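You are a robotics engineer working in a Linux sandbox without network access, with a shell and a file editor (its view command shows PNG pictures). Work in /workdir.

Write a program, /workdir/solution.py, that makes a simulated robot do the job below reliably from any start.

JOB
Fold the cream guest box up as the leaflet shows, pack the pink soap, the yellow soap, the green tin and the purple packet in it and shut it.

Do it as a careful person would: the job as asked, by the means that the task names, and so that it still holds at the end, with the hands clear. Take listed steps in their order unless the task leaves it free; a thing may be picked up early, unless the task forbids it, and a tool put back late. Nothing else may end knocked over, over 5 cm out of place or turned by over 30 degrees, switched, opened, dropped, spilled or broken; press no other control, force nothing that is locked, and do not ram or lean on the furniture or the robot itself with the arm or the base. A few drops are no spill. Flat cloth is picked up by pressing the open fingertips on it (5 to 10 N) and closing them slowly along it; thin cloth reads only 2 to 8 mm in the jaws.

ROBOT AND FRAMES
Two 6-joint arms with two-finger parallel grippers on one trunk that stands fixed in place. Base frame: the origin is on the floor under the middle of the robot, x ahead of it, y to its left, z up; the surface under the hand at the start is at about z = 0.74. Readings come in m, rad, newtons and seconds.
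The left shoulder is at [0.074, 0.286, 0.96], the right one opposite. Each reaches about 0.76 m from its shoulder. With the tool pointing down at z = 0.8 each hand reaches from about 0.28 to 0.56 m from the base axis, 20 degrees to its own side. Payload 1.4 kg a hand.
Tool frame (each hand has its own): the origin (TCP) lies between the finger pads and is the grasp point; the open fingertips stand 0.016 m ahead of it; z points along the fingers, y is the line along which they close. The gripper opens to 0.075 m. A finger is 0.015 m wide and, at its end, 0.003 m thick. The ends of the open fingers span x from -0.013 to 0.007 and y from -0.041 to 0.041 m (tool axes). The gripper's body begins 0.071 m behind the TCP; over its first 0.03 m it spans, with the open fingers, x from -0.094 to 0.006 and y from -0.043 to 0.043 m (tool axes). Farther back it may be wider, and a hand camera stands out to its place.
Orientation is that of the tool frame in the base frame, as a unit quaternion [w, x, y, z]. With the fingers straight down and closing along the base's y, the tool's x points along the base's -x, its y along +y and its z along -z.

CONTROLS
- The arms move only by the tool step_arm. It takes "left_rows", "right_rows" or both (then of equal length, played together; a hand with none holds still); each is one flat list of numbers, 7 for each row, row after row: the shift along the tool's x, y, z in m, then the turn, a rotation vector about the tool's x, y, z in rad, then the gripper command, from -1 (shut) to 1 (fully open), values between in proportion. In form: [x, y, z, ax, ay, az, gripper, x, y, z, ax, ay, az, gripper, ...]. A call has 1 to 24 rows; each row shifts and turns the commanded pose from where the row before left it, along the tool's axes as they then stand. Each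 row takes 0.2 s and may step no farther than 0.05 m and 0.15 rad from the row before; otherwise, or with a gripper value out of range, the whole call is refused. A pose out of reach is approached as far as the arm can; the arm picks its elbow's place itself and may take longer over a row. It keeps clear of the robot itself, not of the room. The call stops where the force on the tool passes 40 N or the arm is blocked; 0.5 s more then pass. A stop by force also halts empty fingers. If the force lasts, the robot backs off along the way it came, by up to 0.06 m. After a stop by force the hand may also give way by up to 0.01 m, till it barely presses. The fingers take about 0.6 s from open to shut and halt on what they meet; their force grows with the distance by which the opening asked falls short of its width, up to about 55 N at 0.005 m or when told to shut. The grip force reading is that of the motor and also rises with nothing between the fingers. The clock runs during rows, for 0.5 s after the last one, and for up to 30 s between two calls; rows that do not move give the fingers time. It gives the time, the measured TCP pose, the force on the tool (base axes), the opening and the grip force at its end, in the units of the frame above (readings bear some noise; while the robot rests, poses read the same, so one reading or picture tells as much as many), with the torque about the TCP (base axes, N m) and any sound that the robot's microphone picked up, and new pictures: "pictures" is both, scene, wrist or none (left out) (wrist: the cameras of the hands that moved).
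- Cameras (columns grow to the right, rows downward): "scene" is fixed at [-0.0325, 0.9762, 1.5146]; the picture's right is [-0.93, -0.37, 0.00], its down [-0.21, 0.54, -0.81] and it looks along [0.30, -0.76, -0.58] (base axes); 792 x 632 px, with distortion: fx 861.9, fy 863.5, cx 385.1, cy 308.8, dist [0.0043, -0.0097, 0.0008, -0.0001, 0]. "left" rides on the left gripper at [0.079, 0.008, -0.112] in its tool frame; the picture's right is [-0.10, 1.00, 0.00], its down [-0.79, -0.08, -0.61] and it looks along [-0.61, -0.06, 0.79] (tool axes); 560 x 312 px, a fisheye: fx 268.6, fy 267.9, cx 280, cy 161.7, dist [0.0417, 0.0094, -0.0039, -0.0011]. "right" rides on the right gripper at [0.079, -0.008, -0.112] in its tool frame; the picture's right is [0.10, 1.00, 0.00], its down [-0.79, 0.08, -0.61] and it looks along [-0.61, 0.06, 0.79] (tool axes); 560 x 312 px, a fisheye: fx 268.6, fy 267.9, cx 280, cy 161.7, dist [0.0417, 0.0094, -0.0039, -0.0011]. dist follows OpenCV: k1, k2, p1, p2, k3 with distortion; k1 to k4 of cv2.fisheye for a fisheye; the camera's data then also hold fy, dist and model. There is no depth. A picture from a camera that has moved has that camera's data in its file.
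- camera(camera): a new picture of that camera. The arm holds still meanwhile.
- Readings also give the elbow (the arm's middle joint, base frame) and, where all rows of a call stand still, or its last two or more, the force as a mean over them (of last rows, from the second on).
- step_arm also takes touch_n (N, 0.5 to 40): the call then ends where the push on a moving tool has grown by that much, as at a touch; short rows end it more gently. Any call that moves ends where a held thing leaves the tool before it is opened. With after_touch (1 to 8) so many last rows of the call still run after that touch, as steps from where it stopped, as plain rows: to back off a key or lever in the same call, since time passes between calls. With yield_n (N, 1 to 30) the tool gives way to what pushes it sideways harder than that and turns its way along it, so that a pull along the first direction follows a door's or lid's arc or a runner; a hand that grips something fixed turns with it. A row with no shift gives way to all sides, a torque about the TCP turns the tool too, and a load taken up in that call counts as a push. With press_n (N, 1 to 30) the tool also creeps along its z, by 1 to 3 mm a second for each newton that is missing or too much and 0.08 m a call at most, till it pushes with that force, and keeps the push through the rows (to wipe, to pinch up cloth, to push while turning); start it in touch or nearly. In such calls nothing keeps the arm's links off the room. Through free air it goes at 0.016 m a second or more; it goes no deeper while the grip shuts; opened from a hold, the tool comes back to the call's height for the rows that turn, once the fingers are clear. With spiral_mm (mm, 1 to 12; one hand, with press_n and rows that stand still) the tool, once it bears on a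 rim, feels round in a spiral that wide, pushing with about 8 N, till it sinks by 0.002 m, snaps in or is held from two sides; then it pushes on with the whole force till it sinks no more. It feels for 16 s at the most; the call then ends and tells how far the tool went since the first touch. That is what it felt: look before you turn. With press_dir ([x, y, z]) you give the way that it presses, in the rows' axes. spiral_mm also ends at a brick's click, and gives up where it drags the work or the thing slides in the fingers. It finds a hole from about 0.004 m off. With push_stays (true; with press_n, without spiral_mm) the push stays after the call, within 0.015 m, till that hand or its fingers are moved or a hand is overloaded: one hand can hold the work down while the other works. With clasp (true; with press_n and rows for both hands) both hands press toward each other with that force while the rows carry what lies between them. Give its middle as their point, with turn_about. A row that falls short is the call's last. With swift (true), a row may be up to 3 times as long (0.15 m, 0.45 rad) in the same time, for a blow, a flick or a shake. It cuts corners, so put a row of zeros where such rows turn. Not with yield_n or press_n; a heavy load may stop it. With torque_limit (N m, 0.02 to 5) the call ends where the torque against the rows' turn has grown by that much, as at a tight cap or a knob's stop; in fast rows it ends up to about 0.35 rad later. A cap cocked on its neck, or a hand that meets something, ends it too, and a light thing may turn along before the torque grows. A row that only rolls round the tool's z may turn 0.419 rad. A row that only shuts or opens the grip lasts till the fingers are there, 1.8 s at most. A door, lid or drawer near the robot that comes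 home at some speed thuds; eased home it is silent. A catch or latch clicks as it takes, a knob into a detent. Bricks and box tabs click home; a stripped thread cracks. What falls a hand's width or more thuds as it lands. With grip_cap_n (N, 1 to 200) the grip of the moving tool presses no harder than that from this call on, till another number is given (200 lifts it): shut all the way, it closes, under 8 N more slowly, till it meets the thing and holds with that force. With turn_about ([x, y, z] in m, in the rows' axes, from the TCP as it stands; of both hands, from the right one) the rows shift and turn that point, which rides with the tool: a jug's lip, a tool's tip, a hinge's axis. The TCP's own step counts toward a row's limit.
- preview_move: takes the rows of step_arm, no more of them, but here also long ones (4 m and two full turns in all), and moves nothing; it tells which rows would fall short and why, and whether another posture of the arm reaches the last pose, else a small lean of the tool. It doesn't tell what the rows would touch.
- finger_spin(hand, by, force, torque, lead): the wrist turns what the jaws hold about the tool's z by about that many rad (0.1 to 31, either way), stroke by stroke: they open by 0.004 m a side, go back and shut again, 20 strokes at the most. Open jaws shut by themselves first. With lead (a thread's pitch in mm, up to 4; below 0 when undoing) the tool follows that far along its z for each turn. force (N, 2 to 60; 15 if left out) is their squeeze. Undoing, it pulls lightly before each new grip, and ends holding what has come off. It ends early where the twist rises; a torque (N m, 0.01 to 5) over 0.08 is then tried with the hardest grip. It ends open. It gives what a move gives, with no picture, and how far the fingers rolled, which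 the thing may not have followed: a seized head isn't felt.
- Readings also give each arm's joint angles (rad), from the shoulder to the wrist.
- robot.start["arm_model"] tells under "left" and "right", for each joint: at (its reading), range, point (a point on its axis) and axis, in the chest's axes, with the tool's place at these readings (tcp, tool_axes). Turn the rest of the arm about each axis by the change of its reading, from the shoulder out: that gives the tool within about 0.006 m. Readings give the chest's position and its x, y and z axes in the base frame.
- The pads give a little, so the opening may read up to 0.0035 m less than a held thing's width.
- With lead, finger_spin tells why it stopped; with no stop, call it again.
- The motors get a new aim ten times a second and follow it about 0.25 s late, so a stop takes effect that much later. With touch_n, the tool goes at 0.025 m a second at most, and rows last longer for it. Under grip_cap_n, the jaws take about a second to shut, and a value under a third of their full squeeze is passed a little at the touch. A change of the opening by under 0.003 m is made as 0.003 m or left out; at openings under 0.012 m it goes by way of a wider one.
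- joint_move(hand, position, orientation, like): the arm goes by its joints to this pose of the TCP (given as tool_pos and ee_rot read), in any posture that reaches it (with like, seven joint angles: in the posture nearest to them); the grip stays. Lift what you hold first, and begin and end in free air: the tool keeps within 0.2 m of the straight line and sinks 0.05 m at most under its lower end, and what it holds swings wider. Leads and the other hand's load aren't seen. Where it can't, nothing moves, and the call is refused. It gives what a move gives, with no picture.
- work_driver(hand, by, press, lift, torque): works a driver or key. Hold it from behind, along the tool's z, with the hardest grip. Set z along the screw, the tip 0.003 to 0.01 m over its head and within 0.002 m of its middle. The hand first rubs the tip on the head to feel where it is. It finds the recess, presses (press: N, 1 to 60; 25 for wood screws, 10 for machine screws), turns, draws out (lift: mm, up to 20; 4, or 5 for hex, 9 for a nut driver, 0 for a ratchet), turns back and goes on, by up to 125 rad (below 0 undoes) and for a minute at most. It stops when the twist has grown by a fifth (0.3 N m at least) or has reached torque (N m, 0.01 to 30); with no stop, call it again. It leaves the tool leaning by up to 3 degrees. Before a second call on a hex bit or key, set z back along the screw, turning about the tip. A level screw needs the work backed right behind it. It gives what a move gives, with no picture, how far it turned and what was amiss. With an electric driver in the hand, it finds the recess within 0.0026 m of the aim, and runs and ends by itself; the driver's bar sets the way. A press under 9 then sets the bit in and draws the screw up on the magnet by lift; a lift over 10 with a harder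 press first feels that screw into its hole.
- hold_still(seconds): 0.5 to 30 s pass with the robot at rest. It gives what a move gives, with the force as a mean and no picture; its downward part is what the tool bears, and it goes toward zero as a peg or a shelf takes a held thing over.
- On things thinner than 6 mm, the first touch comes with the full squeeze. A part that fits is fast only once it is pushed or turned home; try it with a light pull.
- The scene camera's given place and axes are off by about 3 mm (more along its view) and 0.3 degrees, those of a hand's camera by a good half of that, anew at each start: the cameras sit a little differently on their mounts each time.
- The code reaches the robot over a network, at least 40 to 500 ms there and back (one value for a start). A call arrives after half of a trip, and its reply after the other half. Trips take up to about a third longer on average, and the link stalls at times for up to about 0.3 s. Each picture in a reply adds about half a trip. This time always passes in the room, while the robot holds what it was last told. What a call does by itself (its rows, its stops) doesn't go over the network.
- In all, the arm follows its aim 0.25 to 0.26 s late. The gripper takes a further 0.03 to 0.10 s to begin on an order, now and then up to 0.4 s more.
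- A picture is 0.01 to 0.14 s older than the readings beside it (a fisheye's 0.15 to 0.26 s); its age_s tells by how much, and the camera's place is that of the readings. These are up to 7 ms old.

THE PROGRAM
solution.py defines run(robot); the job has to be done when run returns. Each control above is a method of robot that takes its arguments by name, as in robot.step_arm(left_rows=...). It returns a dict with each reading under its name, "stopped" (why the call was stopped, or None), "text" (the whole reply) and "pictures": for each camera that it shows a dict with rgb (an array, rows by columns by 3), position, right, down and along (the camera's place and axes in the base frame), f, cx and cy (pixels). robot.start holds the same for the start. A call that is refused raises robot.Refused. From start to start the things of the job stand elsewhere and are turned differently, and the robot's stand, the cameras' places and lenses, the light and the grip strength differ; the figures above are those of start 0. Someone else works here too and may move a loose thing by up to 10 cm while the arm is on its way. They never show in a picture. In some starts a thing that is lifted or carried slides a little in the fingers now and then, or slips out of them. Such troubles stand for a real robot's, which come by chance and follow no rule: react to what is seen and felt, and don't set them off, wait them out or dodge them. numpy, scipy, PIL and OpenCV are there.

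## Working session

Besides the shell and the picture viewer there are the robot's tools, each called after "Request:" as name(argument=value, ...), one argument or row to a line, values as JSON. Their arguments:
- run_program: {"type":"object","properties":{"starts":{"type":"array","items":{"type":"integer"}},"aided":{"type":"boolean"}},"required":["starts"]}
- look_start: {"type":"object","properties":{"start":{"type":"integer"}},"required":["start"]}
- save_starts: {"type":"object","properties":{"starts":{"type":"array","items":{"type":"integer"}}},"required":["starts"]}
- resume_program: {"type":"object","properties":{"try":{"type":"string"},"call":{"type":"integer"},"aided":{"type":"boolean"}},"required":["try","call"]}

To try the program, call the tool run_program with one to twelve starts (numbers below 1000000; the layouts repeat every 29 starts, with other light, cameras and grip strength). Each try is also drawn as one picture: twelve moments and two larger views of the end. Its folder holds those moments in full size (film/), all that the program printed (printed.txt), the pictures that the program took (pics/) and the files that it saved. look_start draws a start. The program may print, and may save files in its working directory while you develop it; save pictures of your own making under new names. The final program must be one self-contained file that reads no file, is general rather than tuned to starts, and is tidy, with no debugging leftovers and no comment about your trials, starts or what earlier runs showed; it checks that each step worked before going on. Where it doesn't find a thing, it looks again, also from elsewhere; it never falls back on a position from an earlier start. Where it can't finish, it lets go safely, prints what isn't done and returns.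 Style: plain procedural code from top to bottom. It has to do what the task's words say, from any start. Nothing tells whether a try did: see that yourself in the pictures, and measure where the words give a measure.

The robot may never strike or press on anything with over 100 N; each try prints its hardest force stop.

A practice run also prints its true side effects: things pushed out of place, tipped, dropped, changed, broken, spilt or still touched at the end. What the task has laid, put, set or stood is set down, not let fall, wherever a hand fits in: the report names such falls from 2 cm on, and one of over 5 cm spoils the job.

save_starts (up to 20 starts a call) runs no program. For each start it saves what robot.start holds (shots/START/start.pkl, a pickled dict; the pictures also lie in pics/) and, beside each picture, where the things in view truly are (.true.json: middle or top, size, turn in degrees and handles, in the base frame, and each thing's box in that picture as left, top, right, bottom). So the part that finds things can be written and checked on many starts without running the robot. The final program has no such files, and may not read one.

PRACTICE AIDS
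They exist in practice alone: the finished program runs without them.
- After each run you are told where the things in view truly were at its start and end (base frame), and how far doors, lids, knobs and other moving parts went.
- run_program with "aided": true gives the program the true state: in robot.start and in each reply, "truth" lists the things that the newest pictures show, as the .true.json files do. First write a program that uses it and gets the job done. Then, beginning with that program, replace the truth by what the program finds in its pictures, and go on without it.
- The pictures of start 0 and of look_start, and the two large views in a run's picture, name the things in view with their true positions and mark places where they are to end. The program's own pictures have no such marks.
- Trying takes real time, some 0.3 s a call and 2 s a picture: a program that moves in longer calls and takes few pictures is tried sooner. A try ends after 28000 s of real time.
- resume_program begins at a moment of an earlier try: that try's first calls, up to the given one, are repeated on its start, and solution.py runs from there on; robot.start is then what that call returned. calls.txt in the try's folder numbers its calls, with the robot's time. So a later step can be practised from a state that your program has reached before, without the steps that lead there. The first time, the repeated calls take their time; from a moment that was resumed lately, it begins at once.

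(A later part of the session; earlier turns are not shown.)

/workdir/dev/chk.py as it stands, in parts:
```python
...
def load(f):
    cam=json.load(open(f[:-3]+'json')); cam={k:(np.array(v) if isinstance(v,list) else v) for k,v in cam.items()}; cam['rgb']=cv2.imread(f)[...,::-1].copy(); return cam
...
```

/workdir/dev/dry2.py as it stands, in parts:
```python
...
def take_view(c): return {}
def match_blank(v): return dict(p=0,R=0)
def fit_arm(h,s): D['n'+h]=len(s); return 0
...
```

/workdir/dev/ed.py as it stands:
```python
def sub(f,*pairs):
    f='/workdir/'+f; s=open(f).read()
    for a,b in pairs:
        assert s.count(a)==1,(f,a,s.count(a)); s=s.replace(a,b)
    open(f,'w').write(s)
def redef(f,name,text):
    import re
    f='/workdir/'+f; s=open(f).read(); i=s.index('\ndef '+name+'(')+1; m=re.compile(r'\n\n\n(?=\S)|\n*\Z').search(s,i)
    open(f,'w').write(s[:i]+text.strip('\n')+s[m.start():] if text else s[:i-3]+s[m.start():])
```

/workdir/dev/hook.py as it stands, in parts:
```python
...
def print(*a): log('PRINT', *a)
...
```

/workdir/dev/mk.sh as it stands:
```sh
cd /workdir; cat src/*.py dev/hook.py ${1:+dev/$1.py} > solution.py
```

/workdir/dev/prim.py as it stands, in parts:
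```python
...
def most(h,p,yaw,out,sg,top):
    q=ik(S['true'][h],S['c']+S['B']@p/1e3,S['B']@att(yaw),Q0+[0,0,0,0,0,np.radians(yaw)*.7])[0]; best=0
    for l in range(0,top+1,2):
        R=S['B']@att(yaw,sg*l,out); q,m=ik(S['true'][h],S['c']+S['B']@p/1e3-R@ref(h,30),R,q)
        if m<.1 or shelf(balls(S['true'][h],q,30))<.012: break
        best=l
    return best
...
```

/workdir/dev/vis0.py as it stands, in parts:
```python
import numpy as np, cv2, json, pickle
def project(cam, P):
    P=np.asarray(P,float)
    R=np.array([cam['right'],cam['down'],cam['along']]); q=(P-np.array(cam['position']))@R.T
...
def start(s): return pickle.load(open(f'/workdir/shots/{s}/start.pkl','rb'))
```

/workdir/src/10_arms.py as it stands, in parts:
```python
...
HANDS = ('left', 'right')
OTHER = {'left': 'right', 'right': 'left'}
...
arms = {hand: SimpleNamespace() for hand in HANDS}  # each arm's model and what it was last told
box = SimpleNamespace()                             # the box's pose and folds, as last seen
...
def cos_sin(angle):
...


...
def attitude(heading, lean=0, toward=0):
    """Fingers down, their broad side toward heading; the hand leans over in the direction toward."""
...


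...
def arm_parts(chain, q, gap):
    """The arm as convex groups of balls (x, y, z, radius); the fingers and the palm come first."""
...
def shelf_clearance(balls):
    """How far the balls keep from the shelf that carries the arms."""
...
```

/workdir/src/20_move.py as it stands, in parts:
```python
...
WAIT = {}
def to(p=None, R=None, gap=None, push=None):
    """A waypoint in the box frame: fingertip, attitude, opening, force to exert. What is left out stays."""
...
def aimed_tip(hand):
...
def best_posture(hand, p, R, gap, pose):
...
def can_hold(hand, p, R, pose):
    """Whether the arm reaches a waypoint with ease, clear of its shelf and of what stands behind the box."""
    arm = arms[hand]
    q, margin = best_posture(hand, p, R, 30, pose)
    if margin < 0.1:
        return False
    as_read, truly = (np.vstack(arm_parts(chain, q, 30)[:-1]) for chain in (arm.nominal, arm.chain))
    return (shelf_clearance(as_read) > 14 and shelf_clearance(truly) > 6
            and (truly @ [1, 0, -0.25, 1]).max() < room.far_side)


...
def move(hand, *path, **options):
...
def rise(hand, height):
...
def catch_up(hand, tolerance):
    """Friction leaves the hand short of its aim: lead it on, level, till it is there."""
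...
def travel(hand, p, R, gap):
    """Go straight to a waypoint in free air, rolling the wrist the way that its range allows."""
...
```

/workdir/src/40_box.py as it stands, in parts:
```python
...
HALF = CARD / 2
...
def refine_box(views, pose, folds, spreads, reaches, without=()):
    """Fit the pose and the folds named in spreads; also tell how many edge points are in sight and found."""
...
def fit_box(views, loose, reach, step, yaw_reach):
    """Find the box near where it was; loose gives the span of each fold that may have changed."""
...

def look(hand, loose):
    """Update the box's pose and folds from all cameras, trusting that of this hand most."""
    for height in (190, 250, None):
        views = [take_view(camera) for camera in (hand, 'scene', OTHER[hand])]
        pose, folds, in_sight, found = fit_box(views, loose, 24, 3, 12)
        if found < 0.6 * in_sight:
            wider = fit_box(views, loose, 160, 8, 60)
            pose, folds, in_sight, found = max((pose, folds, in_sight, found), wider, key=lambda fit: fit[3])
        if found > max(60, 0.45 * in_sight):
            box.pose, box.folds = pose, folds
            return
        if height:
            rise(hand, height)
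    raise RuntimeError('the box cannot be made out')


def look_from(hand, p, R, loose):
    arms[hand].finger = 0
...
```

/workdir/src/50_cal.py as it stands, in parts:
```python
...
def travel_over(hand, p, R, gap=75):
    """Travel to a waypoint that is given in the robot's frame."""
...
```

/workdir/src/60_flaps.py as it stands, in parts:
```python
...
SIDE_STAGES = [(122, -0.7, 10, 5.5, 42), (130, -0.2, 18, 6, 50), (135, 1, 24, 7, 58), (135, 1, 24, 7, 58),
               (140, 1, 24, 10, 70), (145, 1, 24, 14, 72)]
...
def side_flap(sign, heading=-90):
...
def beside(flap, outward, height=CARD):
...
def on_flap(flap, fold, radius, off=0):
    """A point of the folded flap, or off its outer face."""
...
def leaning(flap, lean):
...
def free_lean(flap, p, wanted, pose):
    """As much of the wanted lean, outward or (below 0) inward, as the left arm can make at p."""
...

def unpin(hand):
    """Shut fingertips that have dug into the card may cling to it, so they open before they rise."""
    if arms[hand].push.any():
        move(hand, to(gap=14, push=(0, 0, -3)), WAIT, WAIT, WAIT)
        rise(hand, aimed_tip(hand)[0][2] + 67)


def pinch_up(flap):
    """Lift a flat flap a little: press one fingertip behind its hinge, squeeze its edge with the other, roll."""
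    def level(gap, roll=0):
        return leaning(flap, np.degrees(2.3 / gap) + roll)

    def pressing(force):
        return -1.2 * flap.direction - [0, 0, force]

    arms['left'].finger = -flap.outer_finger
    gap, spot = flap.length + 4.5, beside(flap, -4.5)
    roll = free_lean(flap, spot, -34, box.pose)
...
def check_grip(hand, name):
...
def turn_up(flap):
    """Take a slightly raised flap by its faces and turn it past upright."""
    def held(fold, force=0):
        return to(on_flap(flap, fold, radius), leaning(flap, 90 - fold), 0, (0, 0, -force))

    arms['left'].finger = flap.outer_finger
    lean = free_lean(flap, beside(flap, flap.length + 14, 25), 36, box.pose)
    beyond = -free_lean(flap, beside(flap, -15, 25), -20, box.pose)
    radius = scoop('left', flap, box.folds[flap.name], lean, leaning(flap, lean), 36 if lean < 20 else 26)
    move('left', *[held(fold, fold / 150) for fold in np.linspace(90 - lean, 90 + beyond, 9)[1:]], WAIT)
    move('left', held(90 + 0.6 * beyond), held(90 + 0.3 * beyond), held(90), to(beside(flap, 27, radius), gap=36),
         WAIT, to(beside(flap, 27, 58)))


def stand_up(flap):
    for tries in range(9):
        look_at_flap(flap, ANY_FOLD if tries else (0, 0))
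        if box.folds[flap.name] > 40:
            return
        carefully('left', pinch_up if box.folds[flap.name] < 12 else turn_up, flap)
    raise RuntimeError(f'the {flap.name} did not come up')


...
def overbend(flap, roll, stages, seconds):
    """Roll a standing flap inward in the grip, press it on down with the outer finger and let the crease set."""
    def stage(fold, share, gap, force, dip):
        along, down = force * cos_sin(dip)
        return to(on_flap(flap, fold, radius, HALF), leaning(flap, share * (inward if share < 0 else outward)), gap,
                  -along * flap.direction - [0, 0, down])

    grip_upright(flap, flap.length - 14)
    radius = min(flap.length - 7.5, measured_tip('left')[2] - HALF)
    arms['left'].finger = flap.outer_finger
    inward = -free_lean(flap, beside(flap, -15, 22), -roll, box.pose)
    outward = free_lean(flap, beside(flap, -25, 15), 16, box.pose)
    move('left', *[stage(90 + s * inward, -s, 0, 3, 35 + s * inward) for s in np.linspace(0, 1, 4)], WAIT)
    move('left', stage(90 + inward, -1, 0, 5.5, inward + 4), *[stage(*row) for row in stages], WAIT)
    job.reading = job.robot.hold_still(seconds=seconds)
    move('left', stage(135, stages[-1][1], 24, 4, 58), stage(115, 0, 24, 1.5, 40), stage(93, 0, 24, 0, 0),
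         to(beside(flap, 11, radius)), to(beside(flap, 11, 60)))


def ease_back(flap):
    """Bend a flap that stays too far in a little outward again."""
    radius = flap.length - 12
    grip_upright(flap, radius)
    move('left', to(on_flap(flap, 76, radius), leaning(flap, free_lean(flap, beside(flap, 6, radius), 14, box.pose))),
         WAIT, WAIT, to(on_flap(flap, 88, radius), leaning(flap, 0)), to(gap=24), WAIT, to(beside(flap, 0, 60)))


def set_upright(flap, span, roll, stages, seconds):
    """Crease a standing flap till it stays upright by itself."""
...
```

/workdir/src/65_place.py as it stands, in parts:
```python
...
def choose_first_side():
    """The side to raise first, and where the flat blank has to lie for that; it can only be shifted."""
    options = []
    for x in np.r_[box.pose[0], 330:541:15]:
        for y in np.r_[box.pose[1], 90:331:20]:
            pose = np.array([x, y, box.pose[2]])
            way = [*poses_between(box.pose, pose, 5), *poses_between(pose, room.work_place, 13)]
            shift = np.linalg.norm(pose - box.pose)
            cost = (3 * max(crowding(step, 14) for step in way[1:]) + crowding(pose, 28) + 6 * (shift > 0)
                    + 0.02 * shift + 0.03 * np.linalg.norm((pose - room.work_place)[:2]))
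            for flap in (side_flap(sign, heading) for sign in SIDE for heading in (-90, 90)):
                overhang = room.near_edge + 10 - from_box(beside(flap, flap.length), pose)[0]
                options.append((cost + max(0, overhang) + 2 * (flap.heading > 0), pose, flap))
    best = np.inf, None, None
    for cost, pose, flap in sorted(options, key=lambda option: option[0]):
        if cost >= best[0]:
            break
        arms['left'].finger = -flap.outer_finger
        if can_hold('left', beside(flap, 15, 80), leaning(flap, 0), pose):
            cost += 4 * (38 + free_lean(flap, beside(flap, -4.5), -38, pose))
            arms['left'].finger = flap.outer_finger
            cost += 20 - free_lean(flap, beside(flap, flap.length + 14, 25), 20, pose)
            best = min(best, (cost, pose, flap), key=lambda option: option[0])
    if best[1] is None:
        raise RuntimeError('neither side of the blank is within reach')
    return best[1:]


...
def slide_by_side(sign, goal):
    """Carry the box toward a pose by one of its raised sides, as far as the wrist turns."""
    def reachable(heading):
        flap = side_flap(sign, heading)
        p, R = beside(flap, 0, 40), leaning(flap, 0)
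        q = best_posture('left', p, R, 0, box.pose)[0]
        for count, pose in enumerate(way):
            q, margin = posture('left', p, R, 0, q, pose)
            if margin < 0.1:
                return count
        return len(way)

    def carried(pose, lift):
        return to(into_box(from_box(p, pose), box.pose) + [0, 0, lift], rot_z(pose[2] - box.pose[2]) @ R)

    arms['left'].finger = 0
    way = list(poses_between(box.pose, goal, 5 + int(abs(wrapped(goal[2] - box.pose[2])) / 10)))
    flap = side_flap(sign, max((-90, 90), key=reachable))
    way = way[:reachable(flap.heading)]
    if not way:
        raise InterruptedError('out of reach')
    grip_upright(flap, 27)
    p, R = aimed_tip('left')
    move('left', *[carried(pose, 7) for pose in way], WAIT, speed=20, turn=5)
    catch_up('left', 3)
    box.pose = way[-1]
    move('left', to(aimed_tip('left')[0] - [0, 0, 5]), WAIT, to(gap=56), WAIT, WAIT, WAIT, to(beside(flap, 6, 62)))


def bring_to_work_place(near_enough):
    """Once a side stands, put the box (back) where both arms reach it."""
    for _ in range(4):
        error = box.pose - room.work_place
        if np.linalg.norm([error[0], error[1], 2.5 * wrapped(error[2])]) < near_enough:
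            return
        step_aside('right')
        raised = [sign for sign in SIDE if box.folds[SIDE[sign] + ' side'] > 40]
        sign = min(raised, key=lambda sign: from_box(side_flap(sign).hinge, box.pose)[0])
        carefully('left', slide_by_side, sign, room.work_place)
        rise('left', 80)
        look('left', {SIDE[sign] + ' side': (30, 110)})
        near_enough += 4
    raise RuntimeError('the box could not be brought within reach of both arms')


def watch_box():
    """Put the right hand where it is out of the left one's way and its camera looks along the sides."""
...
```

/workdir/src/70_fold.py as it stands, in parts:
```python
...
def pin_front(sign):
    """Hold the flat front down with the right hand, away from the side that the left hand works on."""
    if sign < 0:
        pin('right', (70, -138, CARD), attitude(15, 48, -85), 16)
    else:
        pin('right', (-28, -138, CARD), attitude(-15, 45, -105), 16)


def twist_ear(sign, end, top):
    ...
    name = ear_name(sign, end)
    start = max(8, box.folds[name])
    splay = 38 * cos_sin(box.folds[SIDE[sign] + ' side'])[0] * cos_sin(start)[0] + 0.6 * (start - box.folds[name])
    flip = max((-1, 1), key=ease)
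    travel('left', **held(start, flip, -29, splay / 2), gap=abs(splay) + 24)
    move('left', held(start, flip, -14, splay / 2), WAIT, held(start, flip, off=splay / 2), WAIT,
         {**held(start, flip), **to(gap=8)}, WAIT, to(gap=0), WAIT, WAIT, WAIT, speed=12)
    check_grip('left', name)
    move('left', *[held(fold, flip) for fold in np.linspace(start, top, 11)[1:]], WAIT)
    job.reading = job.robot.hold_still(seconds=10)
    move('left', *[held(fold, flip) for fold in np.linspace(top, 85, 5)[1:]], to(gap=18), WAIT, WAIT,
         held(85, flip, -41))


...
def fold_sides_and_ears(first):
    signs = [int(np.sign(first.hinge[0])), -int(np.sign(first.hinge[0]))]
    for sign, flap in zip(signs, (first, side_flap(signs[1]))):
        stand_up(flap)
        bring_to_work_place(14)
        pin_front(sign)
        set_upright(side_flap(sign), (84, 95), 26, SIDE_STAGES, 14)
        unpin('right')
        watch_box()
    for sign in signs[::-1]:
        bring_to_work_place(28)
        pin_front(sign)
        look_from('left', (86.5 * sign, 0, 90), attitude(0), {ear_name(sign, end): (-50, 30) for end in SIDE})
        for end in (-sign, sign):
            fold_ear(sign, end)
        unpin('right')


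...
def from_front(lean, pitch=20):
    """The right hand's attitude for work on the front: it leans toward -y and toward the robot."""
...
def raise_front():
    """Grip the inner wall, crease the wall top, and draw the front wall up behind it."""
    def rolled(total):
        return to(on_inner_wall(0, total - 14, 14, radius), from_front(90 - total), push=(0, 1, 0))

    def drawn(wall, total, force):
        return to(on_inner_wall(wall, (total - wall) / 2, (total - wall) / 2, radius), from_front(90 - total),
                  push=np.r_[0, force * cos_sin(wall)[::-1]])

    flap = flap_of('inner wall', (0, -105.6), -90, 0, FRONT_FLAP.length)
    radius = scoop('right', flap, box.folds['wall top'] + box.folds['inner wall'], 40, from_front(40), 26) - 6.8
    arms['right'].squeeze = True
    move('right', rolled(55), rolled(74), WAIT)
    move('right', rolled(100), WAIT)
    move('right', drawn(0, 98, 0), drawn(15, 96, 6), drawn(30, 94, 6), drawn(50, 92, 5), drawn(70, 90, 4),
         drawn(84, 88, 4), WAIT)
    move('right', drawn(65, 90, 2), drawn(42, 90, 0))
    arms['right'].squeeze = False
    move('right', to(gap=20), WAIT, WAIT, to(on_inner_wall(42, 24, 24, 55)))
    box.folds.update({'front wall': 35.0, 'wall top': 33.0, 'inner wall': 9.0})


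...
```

```bash
cd /workdir && export OMP_NUM_THREADS=1 OPENBLAS_NUM_THREADS=1
python3 - <<'E'
exec(open('dev/ed.py').read())
sub('dev/hook.py',("l[:90]","l.replace('out of reach, approached as far as the arm can', 'OOR')[:160]"))
E
cat dev/load.py; python3 - <<'E'
exec(open('dev/load.py').read())
import pickle
a,b,r,d,j=pickle.load(open('runs/057_start29/state_fold_sides_and_ears.pkl','rb'))
for h in HANDS: vars(arms[h]).update(vars(a[h]))
vars(box).update(vars(b)); vars(room).update(vars(r))
flap=side_flap(-1); arms['left'].finger=flap.outer_finger
lean=free_lean(flap, beside(flap, flap.length + 14, 25), 36, box.pose); print(lean, arms['left'].errors.round(3))
for p in (beside(flap,53,25),beside(flap,38+7+30*np.tan(np.radians(lean)),41)):
    q,m=best_posture('left',p,leaning(flap,lean),26,box.pose); print(np.degrees(q).round(),m,[round(shelf_clearance(x)) for x in arm_parts(arms['left'].nominal,q,26)])
E
```

```text
import sys,glob,pickle,json,time,os
sys.path.insert(0,'/workdir/dev')
from vis0 import start,truth
for _f in sorted(glob.glob('/workdir/src/*.py')): exec(compile(open(_f).read(),_f,'exec'))
np.set_printoptions(precision=1,suppress=True,linewidth=200)
def draw(view,pose=None,folds=None,z=2,crop=True,mask=True):
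    im=view['rgb'][...,::-1].copy()
    if mask: cv2.drawContours(im,cv2.findContours(view['hidden'].astype(np.uint8),cv2.RETR_LIST,cv2.CHAIN_APPROX_SIMPLE)[0],-1,(255,0,255),1)
    im=cv2.resize(im,None,fx=z,fy=z,interpolation=cv2.INTER_CUBIC)
    if pose is not None:
        P,T,ch=edges_in_sight(view,pose,folds); u=project(view,P); f,n,c=nearest_edges(view,P,T,2); ok=(c>.2)&(np.linalg.norm(f-u,axis=1)<1)
        for p,o in zip(u,ok): cv2.circle(im,tuple(((p+.5)*z*4-2).astype(int)),4,(0,200,0) if o else (0,0,255),-1,cv2.LINE_AA,2)
        if crop and not view['fisheye']:
            c=(u.min(0)+u.max(0))/2*z; im=cv2.resize(cv2.getRectSubPix(im,(448*z,250*z),tuple(map(float,c))),(560*z,312*z))
    return im
def sheet(ims,cols,w,name='/workdir/v/a.jpg'):
    h=int(w*ims[0].shape[0]/ims[0].shape[1]); ims=[cv2.resize(i,(w,h),interpolation=cv2.INTER_AREA) for i in ims]; ims+=[0*ims[0]]*(-len(ims)%cols)
    cv2.imwrite(name,np.vstack([np.hstack(ims[i:i+cols]) for i in range(0,len(ims),cols)]))
class Still:
    def __init__(s,st): s.start=st; s.r=st
    def camera(s,camera): return s.r
15.75 [ 0.  -0.   0.  -0.1  0.   0.1 -2.7 -3.8  2.3  0.  -0.  -0.1  1.4 -3.4  0.   0.   0. ]
[ 56.  17. 138.  17. 101. -48.] 0.6378160785156237 [28, 75, 15, 31, 66, 77, 84, 124, 232]
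[ 56.  14. 137.  22. 101. -48.] 0.6550271414411215 [28, 74, 15, 39, 73, 85, 96, 140, 235]
```

```bash
cd /workdir && for s in 31 39; do grep -E "scoop|turn_up|grip_up|slide" runs/057_start$s/log.txt | head -20 | cut -c1-110; done;  grep -E "twist" runs/057_start31/log.txt | cut -c1-110
```

```text
219 . scoop l:-132.2,-1.8,8.9 F-1,-1,1 g25.9/0  
221 . scoop l:-118.0,-1.7,1.8 F-6,-0,9 g25.9/0  
223 . scoop l:-93.6,-1.8,29.9 F-0,-0,-1 g2.9/20 box13,-0,1 LS=50
226 . turn_up l:-69.6,-1.8,31.5 F1,-0,1 g2.5/19 box12,-1,1 LS=105
228 . turn_up l:-112.3,-1.5,58.3 F1,-0,-1 g36.5/0 box13,-0,0 LS=54
242 . grip_upri l:-76.3,-1.3,33.2 F-1,0,3 g2.2/38 box14,-0,0 LS=86
245 . slide_by_ l:-125.6,-144.2,35.5 F-0,0,-0 g2.1/38 box-37,-126,11 LS=88
249 . slide_by_ l:-91.3,-3.0,63.5 F-0,1,-2 g56.0/0 box6,1,0 LS=54
271 . grip_upri l:-87.4,1.1,27.9 F-1,-0,2 g2.0/52 box1,4,0 LS=90
339 . scoop l:131.5,-1.6,9.6 F4,-1,0 g35.9/0 box1,3,0 
341 . scoop l:123.7,-0.8,3.0 F2,-1,1 g35.9/0 box0,3,0 RS=13
343 . scoop l:87.7,-0.1,32.2 F1,-1,5 g3.3/53 box-16,2,0 RS=63
345 . turn_up l:74.1,-0.6,36.5 F-1,0,3 g1.9/53 box-4,1,0 RS=104
348 . turn_up l:113.9,-1.8,57.5 F4,-3,-1 g35.9/0 box-5,1,0 RS=53
372 . grip_upri l:86.0,-2.5,29.4 F1,-1,0 g2.0/53  RS=90
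205 . scoop l:-128.7,-0.1,9.7 F-2,-0,-1 g35.8/0  
208 . scoop l:-117.5,-1.2,1.2 F-1,-0,-0 g35.8/0 box2,0,-0 
210 . scoop l:-90.1,-0.6,28.8 F-2,0,-0 g3.2/51 box22,-1,-0 LS=46
212 . turn_up l:-71.8,-0.2,35.7 F4,-2,7 g3.5/51 box21,0,-1 LS=84
215 . turn_up l:-113.0,-0.1,59.1 F1,-0,-1 g36.2/0 box19,3,-0 LS=42
232 . grip_upri l:-83.6,0.0,28.2 F-1,-0,-1 g0.0/39 box25,3,2 
232 PRINT slide_by_side was stopped: the left side is not between the fingers
248 . grip_upri l:-83.8,0.3,28.6 F-2,0,-1 g0.0/37 box9,0,1 
248 PRINT slide_by_side was stopped: the left side is not between the fingers
262 . grip_upri l:-83.7,1.0,28.6 F-0,1,-0 g0.0/39 box17,2,2 LS=40
262 PRINT slide_by_side was stopped: the left side is not between the fingers
278 . grip_upri l:-83.6,0.5,29.6 F-1,1,-1 g0.0/36 box15,1,1 
278 PRINT slide_by_side was stopped: the left side is not between the fingers
434 . twist_ear l:81.2,-101.5,18.0 F1,-1,-0 g2.1/53  RS=90 rfe=8
439 . twist_ear l:68.1,-44.1,18.9 F5,-5,0 g2.4/53 box12,-1,-5 rfe=135 FW=-2
454 . twist_ear l:50.8,-67.6,79.8 F5,-3,-1 g18.1/0 box12,-1,-5 RS=85 rfe=80
465 . twist_ear l:82.8,96.2,17.9 F1,-1,0 g2.1/53  RS=90 rbe=8
470 . twist_ear l:50.8,44.8,20.4 F-0,3,5 g2.9/53 box-9,2,5 RS=86 rbe=131 FW=1
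486 . twist_ear l:53.5,65.2,80.4 F-1,0,-1 g18.1/0 box-9,2,5 RS=84 rbe=78
512 . twist_ear l:-83.2,94.0,17.7 F-1,0,-0 g2.0/52  LS=90 lbe=8
517 . twist_ear l:-70.2,35.4,19.1 F0,0,0 g2.0/53  lbe=147
532 . twist_ear l:-50.5,64.4,79.5 F4,-1,-0 g18.0/0  LS=86 lbe=88
543 . twist_ear l:-81.4,-103.0,18.2 F0,0,-0 g2.1/53 box2,-0,0 LS=89 lfe=8
548 . twist_ear l:-64.5,-33.0,18.5 F-0,0,0 g2.0/53 box2,-0,0 lfe=147
563 . twist_ear l:-46.8,-70.1,80.5 F0,1,-0 g18.0/0 box2,-0,0 LS=86 lfe=87
```

```bash
cd /workdir && export OMP_NUM_THREADS=1 OPENBLAS_NUM_THREADS=1 && python3 - <<'E'
exec(open('dev/ed.py').read())
f='src/60_flaps.py'
redef(f,'unpin','''
def unpin(hand):
    """Fingertips that have dug into the card may cling to it: work them free, and see that the box stays."""
    def edges_in_place():
        in_sight, found = refine_box([take_view(hand)], box.pose, box.folds, {}, (5, 3, 2))[2:]
        return found / (in_sight + 1)

    before, height = edges_in_place(), aimed_tip(hand)[0][2]
    move(hand, to(gap=14, push=(0, 0, -3)), WAIT, WAIT, WAIT)
    rise(hand, height + 14)
    for _ in range(3):
        move(hand, to(gap=0), WAIT, WAIT, to(gap=16), WAIT, WAIT)
        rise(hand, height + 34)
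        if edges_in_place() > 0.6 * before:
            break
    rise(hand, height + 67)
''')
redef(f,'scoop','''
def scoop(hand, flap, fold, lean, R):
    """Slip the outer finger under a flap's raised edge and grip its faces; tell how far from the hinge."""
    def under(clear, height):
        return beside(flap, edge[0] + (height - edge[1]) * np.tan(np.radians(lean)) + clear, height)

    def closed(lifted, gap):
        return to(beside(flap, *(flap.length * cos_sin(lifted) - bite * cos_sin(90 - lean) + [0, HALF])), gap=gap)

    arms[hand].finger = flap.outer_finger
    edge = flap.length * cos_sin(fold) + HALF * cos_sin(fold - 90) + [0, HALF]
    bite = np.clip((edge[1] - 2) / cos_sin(lean)[0], 4, 14)
    low = max(2, edge[1] - bite * cos_sin(lean)[0])
    touching = max(7, bite / np.tan(np.radians(max(30, fold + lean))))
    travel(hand, under(7, edge[1] + 30), R, max(26, touching + 18))
    move(hand, to(under(7, low + 8)), speed=20)
    move(hand, to(under(7, low + 3)), to(under(-2, low)), WAIT, speed=5)
    move(hand, to(gap=touching), WAIT, WAIT, closed((fold + 90 - lean) / 2, 0.4 * touching), closed(90 - lean, 0),
         WAIT, WAIT, WAIT)
    check_grip(hand, flap.name)
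    return flap.length - bite
''')
redef(f,'grip_upright','''
def grip_upright(flap):
    """Grip a standing flap from above, so that it ends upright."""
    fold, radius = box.folds[flap.name], flap.length - 14
    arms['left'].finger = 0
    if fold < 65:
        lean = free_lean(flap, beside(flap, flap.length + 5, 45), 65 - fold, box.pose)
        radius = scoop('left', flap, fold, lean, leaning(flap, lean))
        move('left', to(on_flap(flap, 90, radius), leaning(flap, 0)))
        arms['left'].finger = 0
    else:
        overhang = flap.length * cos_sin(fold)[0]
        travel('left', beside(flap, overhang / 2, 62), leaning(flap, 0), abs(overhang) + 26)
        move('left', WAIT, to(beside(flap, overhang / 2, radius)), to(on_flap(flap, 90, radius), gap=8), WAIT,
             to(gap=0), WAIT, WAIT, WAIT, speed=12)
    check_grip('left', flap.name)
''')
sub(f,("leaning(flap, lean), 36 if lean < 20 else 26)","leaning(flap, lean))"),
("    grip_upright(flap, flap.length - 14)\n","    grip_upright(flap)\n"),
("""    radius = flap.length - 12
    grip_upright(flap, radius)""","""    radius = flap.length - 14
    grip_upright(flap)"""),
("if box.folds[flap.name] > 40:","if box.folds[flap.name] > 38:"))
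sub('src/65_place.py',("grip_upright(flap, 27)","grip_upright(flap)"),("' side'] > 40]","' side'] > 20]"),("(30, 110)})","(22, 110)})"),
("cost += 20 - free_lean(flap, beside(flap, flap.length + 14, 25), 20, pose)","cost += 26 - free_lean(flap, beside(flap, flap.length + 14, 25), 26, pose)"))
sub('src/70_fold.py',("40, from_front(40), 26) - 6.8","40, from_front(40)) - 6.8"),
("attitude(15, 48, -85), 16)","attitude(15, 48, -85), 14)"),("attitude(-15, 45, -105), 16)","attitude(-15, 45, -105), 14)"),
("""11)[1:]], WAIT)
""","""11)[1:]], WAIT)
    catch_up('left', 4)
"""),("> 72:","> 77:"),
("""        set_upright(side_flap(sign), (84, 95), 26, SIDE_STAGES, 14)
        unpin('right')
        watch_box()
    for sign in signs[::-1]:
        bring_to_work_place(28)
        pin_front(sign)
""","""        set_upright(side_flap(sign), (84, 95), 26, SIDE_STAGES, 14)
        if flap is first:
            unpin('right')
            watch_box()
    for sign in signs[::-1]:
        if sign == signs[0]:
            bring_to_work_place(28)
            pin_front(sign)
"""))
sub('src/20_move.py',("shelf_clearance(as_read) > 14","shelf_clearance(as_read) > 21"))
redef('src/40_box.py','look','''
def look(hand, loose):
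    """Update the box's pose and folds from all cameras, trusting that of this hand most."""
    for height in (160, 220, None):
        views = [take_view(camera) for camera in (hand, 'scene', OTHER[hand])]
        pose, folds, in_sight, found = fit_box(views, loose, 24, 3, 12)
        if found < 0.6 * in_sight:
            wider = fit_box(views, loose, 160, 8, 60)
            pose, folds, in_sight, found = max((pose, folds, in_sight, found), wider, key=lambda fit: fit[3])
        if found > max(60, 0.45 * in_sight):
            box.pose, box.folds = pose, folds
            return
        if height:
            rise(hand, 160)
            travel_over(hand, (360, 200 if hand == 'left' else -30, height), attitude(0, 12, 180))
    raise RuntimeError('the box cannot be made out')
''')
E
sh dev/mk.sh x1; for s in 0 2 10; do python3 dev/dry2.py $s; done; ls shots | tr '\n' ' '; ls shots/0 shots/0/pics; cat dev/vis0.py | head -30
```

```text
cal 3 4
35 PLAN 377,99,-10 -> 405,130,-10 left side -90 work 370,145,0
45 ERR KeyError('R') [('turned', 434), ('unpack', 721), ('refine_box', 731), ('edges_in_place', 967), ('unpin', 970), ('drag_blank', 1213), ('carefully', 397), ('carefully', 48), ('place_blank', 1276), ('main', 1631), ('run', 1626)]
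cal 3 4 looks 1
cal 3 4
34 PLAN 524,194,-13 -> 405,150,-13 left side -90 work 370,145,0
45 ERR KeyError('R') [('turned', 434), ('unpack', 721), ('refine_box', 731), ('edges_in_place', 967), ('unpin', 970), ('drag_blank', 1213), ('carefully', 397), ('carefully', 48), ('place_blank', 1276), ('main', 1631), ('run', 1626)]
cal 3 4 looks 1
cal 3 4
35 PLAN 470,163,-173 -> 390,150,-173 right side 90 work 370,145,0
45 ERR KeyError('R') [('turned', 434), ('unpack', 721), ('refine_box', 731), ('edges_in_place', 967), ('unpin', 970), ('drag_blank', 1213), ('carefully', 397), ('carefully', 48), ('place_blank', 1276), ('main', 1631), ('run', 1626)]
cal 3 4 looks 1
0 1 10 11 12 13 14 15 16 17 18 19 2 20 21 22 23 24 25 26 27 28 29 3 30 31 32 33 34 35 36 37 38 39 4 5 6 7 8 9 shots/0:
pics
start.pkl

shots/0/pics:
000_left.json
000_left.png
000_left.true.json
000_right.json
000_right.png
000_right.true.json
000_scene.json
000_scene.png
000_scene.true.json
import numpy as np, cv2, json, pickle
def project(cam, P):
    P=np.asarray(P,float)
    R=np.array([cam['right'],cam['down'],cam['along']]); q=(P-np.array(cam['position']))@R.T
    d=cam['dist']
    if cam['model']=='fisheye':
        r=np.hypot(q[...,0],q[...,1])+1e-12; th=np.arctan2(r,q[...,2]); t2=th*th
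        s=th*(1+t2*(d[0]+t2*(d[1]+t2*(d[2]+t2*d[3]))))/r
        x,y=q[...,0]*s,q[...,1]*s
    else:
        a,b=q[...,0]/q[...,2],q[...,1]/q[...,2]; r2=a*a+b*b; k=1+r2*(d[0]+r2*(d[1]+r2*d[4]))
        x=a*k+2*d[2]*a*b+d[3]*(r2+2*a*a); y=b*k+d[2]*(r2+2*b*b)+2*d[3]*a*b
    return np.stack([cam['f']*x+cam['cx'],cam['fy']*y+cam['cy']],-1)
def truth(s):
    th={}
    for c in ('scene','left','right'):
        for t in json.load(open(f'/workdir/shots/{s}/pics/000_{c}.true.json'))['things']: th[t['name']]=t
    return th
def start(s): return pickle.load(open(f'/workdir/shots/{s}/start.pkl','rb'))
```

```bash
cd /workdir && export OMP_NUM_THREADS=1 OPENBLAS_NUM_THREADS=1 && sed -i 's/^def match_blank(v): return dict(p=0,R=0)/def match_blank(v): return dict(p=0,R=0)\ndef refine_box(*a): return 0,0,100,90/' dev/dry2.py && python3 - <<'E'
import json,cv2,numpy as np
ims=[]
for s in range(40):
    t={x['name']:x for x in json.load(open(f'shots/{s}/pics/000_right.true.json'))['things']}
    names=[n for n in ('pink soap','yellow soap','green tin','purple packet') if n in t]
    if s==0: print(t.get('purple packet'),t.get('pink soap'))
    if len(names)<3: continue
    key=[k for k in t[names[0]] if 'box' in k][0]
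    b=np.array([t[n][key] for n in names]); c=(b[:,:2].min(0)+b[:,2:].max(0))/2
    im=cv2.imread(f'shots/{s}/pics/000_right.png'); im=cv2.resize(cv2.getRectSubPix(im,(130,120),tuple(map(float,c))),(195,180),interpolation=cv2.INTER_CUBIC); cv2.putText(im,str(s),(2,14),0,.5,(255,255,255)); ims.append(im)
print(len(ims)); ims+=[0*ims[0]]*(-len(ims)%7)
cv2.imwrite('v/a.jpg',np.vstack([np.hstack(ims[i:i+7]) for i in range(0,len(ims),7)]))
E
```

```text
{'name': 'purple packet', 'centre': [0.346, -0.309, 0.756], 'size': [0.05, 0.034, 0.022], 'yaw': -114.0, 'tilt': 0, 'foot_top_z': [0.745, 0.767], 'box': [248, 37, 294, 79]} {'name': 'pink soap', 'centre': [0.31, -0.202, 0.756], 'size': [0.043, 0.043, 0.022], 'yaw': -114.0, 'tilt': 0, 'foot_top_z': [0.745, 0.767], 'box': [338, 27, 374, 63]}Traceback (most recent call last):
  File "<stdin>", line 8, in <module>
IndexError: list index out of range
```

View /workdir/v/a.jpg

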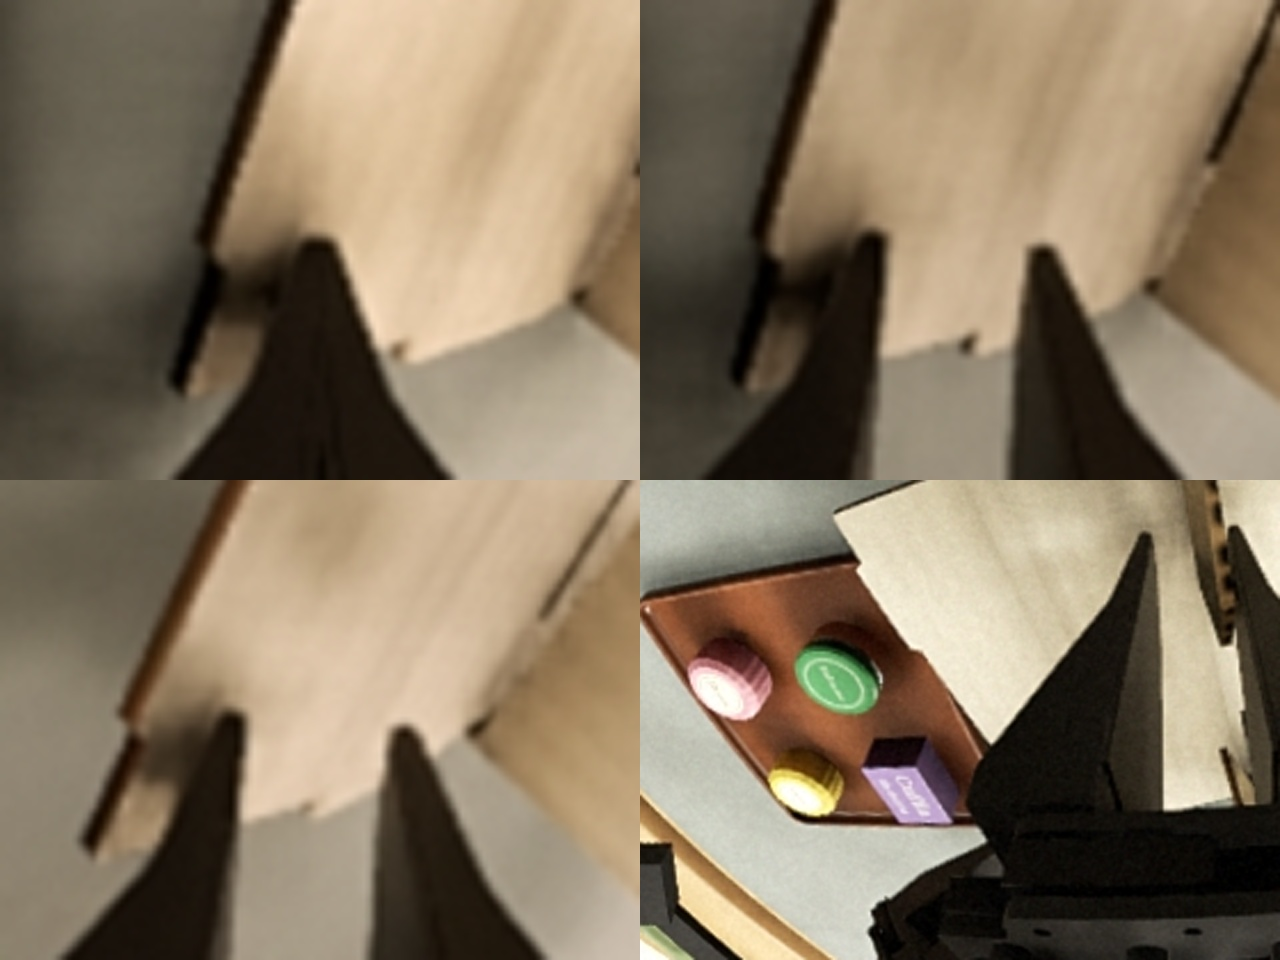

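```bash
cd /workdir && export OMP_NUM_THREADS=1 OPENBLAS_NUM_THREADS=1 && python3 - <<'E'
import json,cv2,numpy as np
ims=[]; sizes=set()
for s in range(40):
  for cam in ('right','left'):
    t={x['name']:x for x in json.load(open(f'shots/{s}/pics/000_{cam}.true.json'))['things']}
    names=[n for n in ('pink soap','yellow soap','green tin','purple packet') if n in t and 'box' in t[n]]
    sizes|={(n,*t[n]['size']) for n in names}
    if len(names)<2: continue
    b=np.array([t[n]['box'] for n in names]); c=(b[:,:2].min(0)+b[:,2:].max(0))/2
    im=cv2.imread(f'shots/{s}/pics/000_{cam}.png'); im=cv2.resize(cv2.getRectSubPix(im,(130,120),tuple(map(float,c))),(182,168),interpolation=cv2.INTER_CUBIC); cv2.putText(im,str(s),(2,14),0,.5,(255,255,255)); ims.append(im); break
print(len(ims),sizes); ims=ims[:28]; ims+=[0*ims[0]]*(-len(ims)%7)
cv2.imwrite('v/a.jpg',np.vstack([np.hstack(ims[i:i+7]) for i in range(0,len(ims),7)]))
E
```

```text
40 {('purple packet', 0.05, 0.034, 0.022), ('yellow soap', 0.043, 0.043, 0.022), ('pink soap', 0.043, 0.043, 0.022), ('green tin', 0.042, 0.042, 0.021)}
```

View /workdir/v/a.jpg

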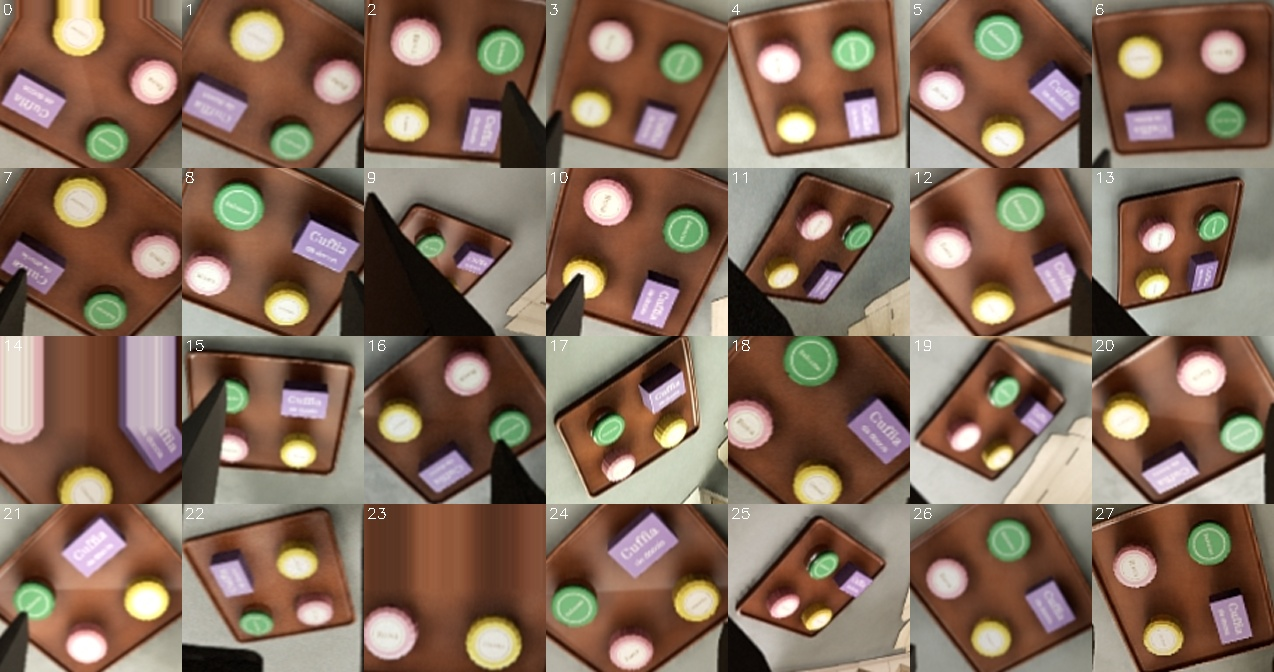

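```bash
cd /workdir && export OMP_NUM_THREADS=1 OPENBLAS_NUM_THREADS=1 && python3 - <<'E'
import json,cv2,numpy as np,pickle
np.set_printoptions(precision=0,suppress=True,linewidth=200)
print(np.degrees(pickle.load(open('shots/0/start.pkl','rb'))['arm_model']['right']['range']).T)
S={}
for s in range(40):
  for cam in ('right','scene'):
    t={x['name']:x for x in json.load(open(f'shots/{s}/pics/000_{cam}.true.json'))['things']}
    lab=cv2.cvtColor(cv2.imread(f'shots/{s}/pics/000_{cam}.png').astype(np.float32)/255,cv2.COLOR_BGR2Lab)
    for n,h0,w,c0 in (('pink soap',5,28,10),('yellow soap',95,25,22),('green tin',150,35,12),('purple packet',315,35,10),('cherry wood tray',45,20,10),('cream guest box lid',80,60,3)):
        if n not in t or 'box' not in t[n]: continue
        b=t[n]['box']; p=lab[max(b[1],0):b[3],max(b[0],0):b[2]].reshape(-1,3); h=np.degrees(np.arctan2(p[:,2],p[:,1])); c=np.hypot(p[:,1],p[:,2]); d=(h-h0+180)%360-180; m=(abs(d)<w)&(c>c0)&(p[:,0]>25)
        if m.sum()>40: S.setdefault((n,cam),[]).append([np.median(p[m,0]),np.median(c[m]),h0+np.median(d[m]),100*m.mean()])
for k,v in S.items(): print(k,len(v),*np.percentile(v,[0,50,100],axis=0).T)
E
```

```text
[[-148.  -88.    0.    2.  -88.    2. -118.]
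 [ 173.  118.    0.  175.   88.  178.  118.]]
('pink soap', 'right') 38 [52. 70. 83.] [16. 21. 32.] [ 8. 23. 31.] [17. 36. 45.]
('yellow soap', 'right') 37 [62. 76. 90.] [37. 41. 48.] [ 84.  93. 100.] [40. 50. 64.]
('green tin', 'right') 38 [46. 68. 81.] [23. 35. 40.] [131. 141. 146.] [39. 63. 75.]
('purple packet', 'right') 39 [52. 70. 83.] [14. 20. 28.] [309. 321. 342.] [26. 46. 75.]
('cherry wood tray', 'right') 33 [30. 37. 46.] [22. 28. 37.] [49. 51. 54.] [15. 35. 54.]
('pink soap', 'scene') 34 [46. 64. 84.] [16. 22. 28.] [ 8. 23. 30.] [11. 42. 57.]
('yellow soap', 'scene') 37 [48. 74. 90.] [28. 41. 49.] [ 87.  91. 100.] [21. 56. 70.]
('green tin', 'scene') 37 [44. 65. 80.] [23. 35. 41.] [135. 141. 148.] [14. 54. 72.]
('purple packet', 'scene') 36 [33. 68. 81.] [13. 20. 26.] [307. 320. 330.] [36. 51. 74.]
('cherry wood tray', 'scene') 33 [31. 36. 59.] [20. 26. 30.] [49. 52. 57.] [12. 26. 44.]
('cream guest box lid', 'right') 20 [70. 83. 98.] [ 8. 12. 16.] [ 75.  87. 104.] [ 51.  99. 100.]
('cream guest box lid', 'scene') 21 [73. 85. 97.] [ 7. 12. 17.] [ 81.  95. 110.] [ 78. 100. 100.]
```

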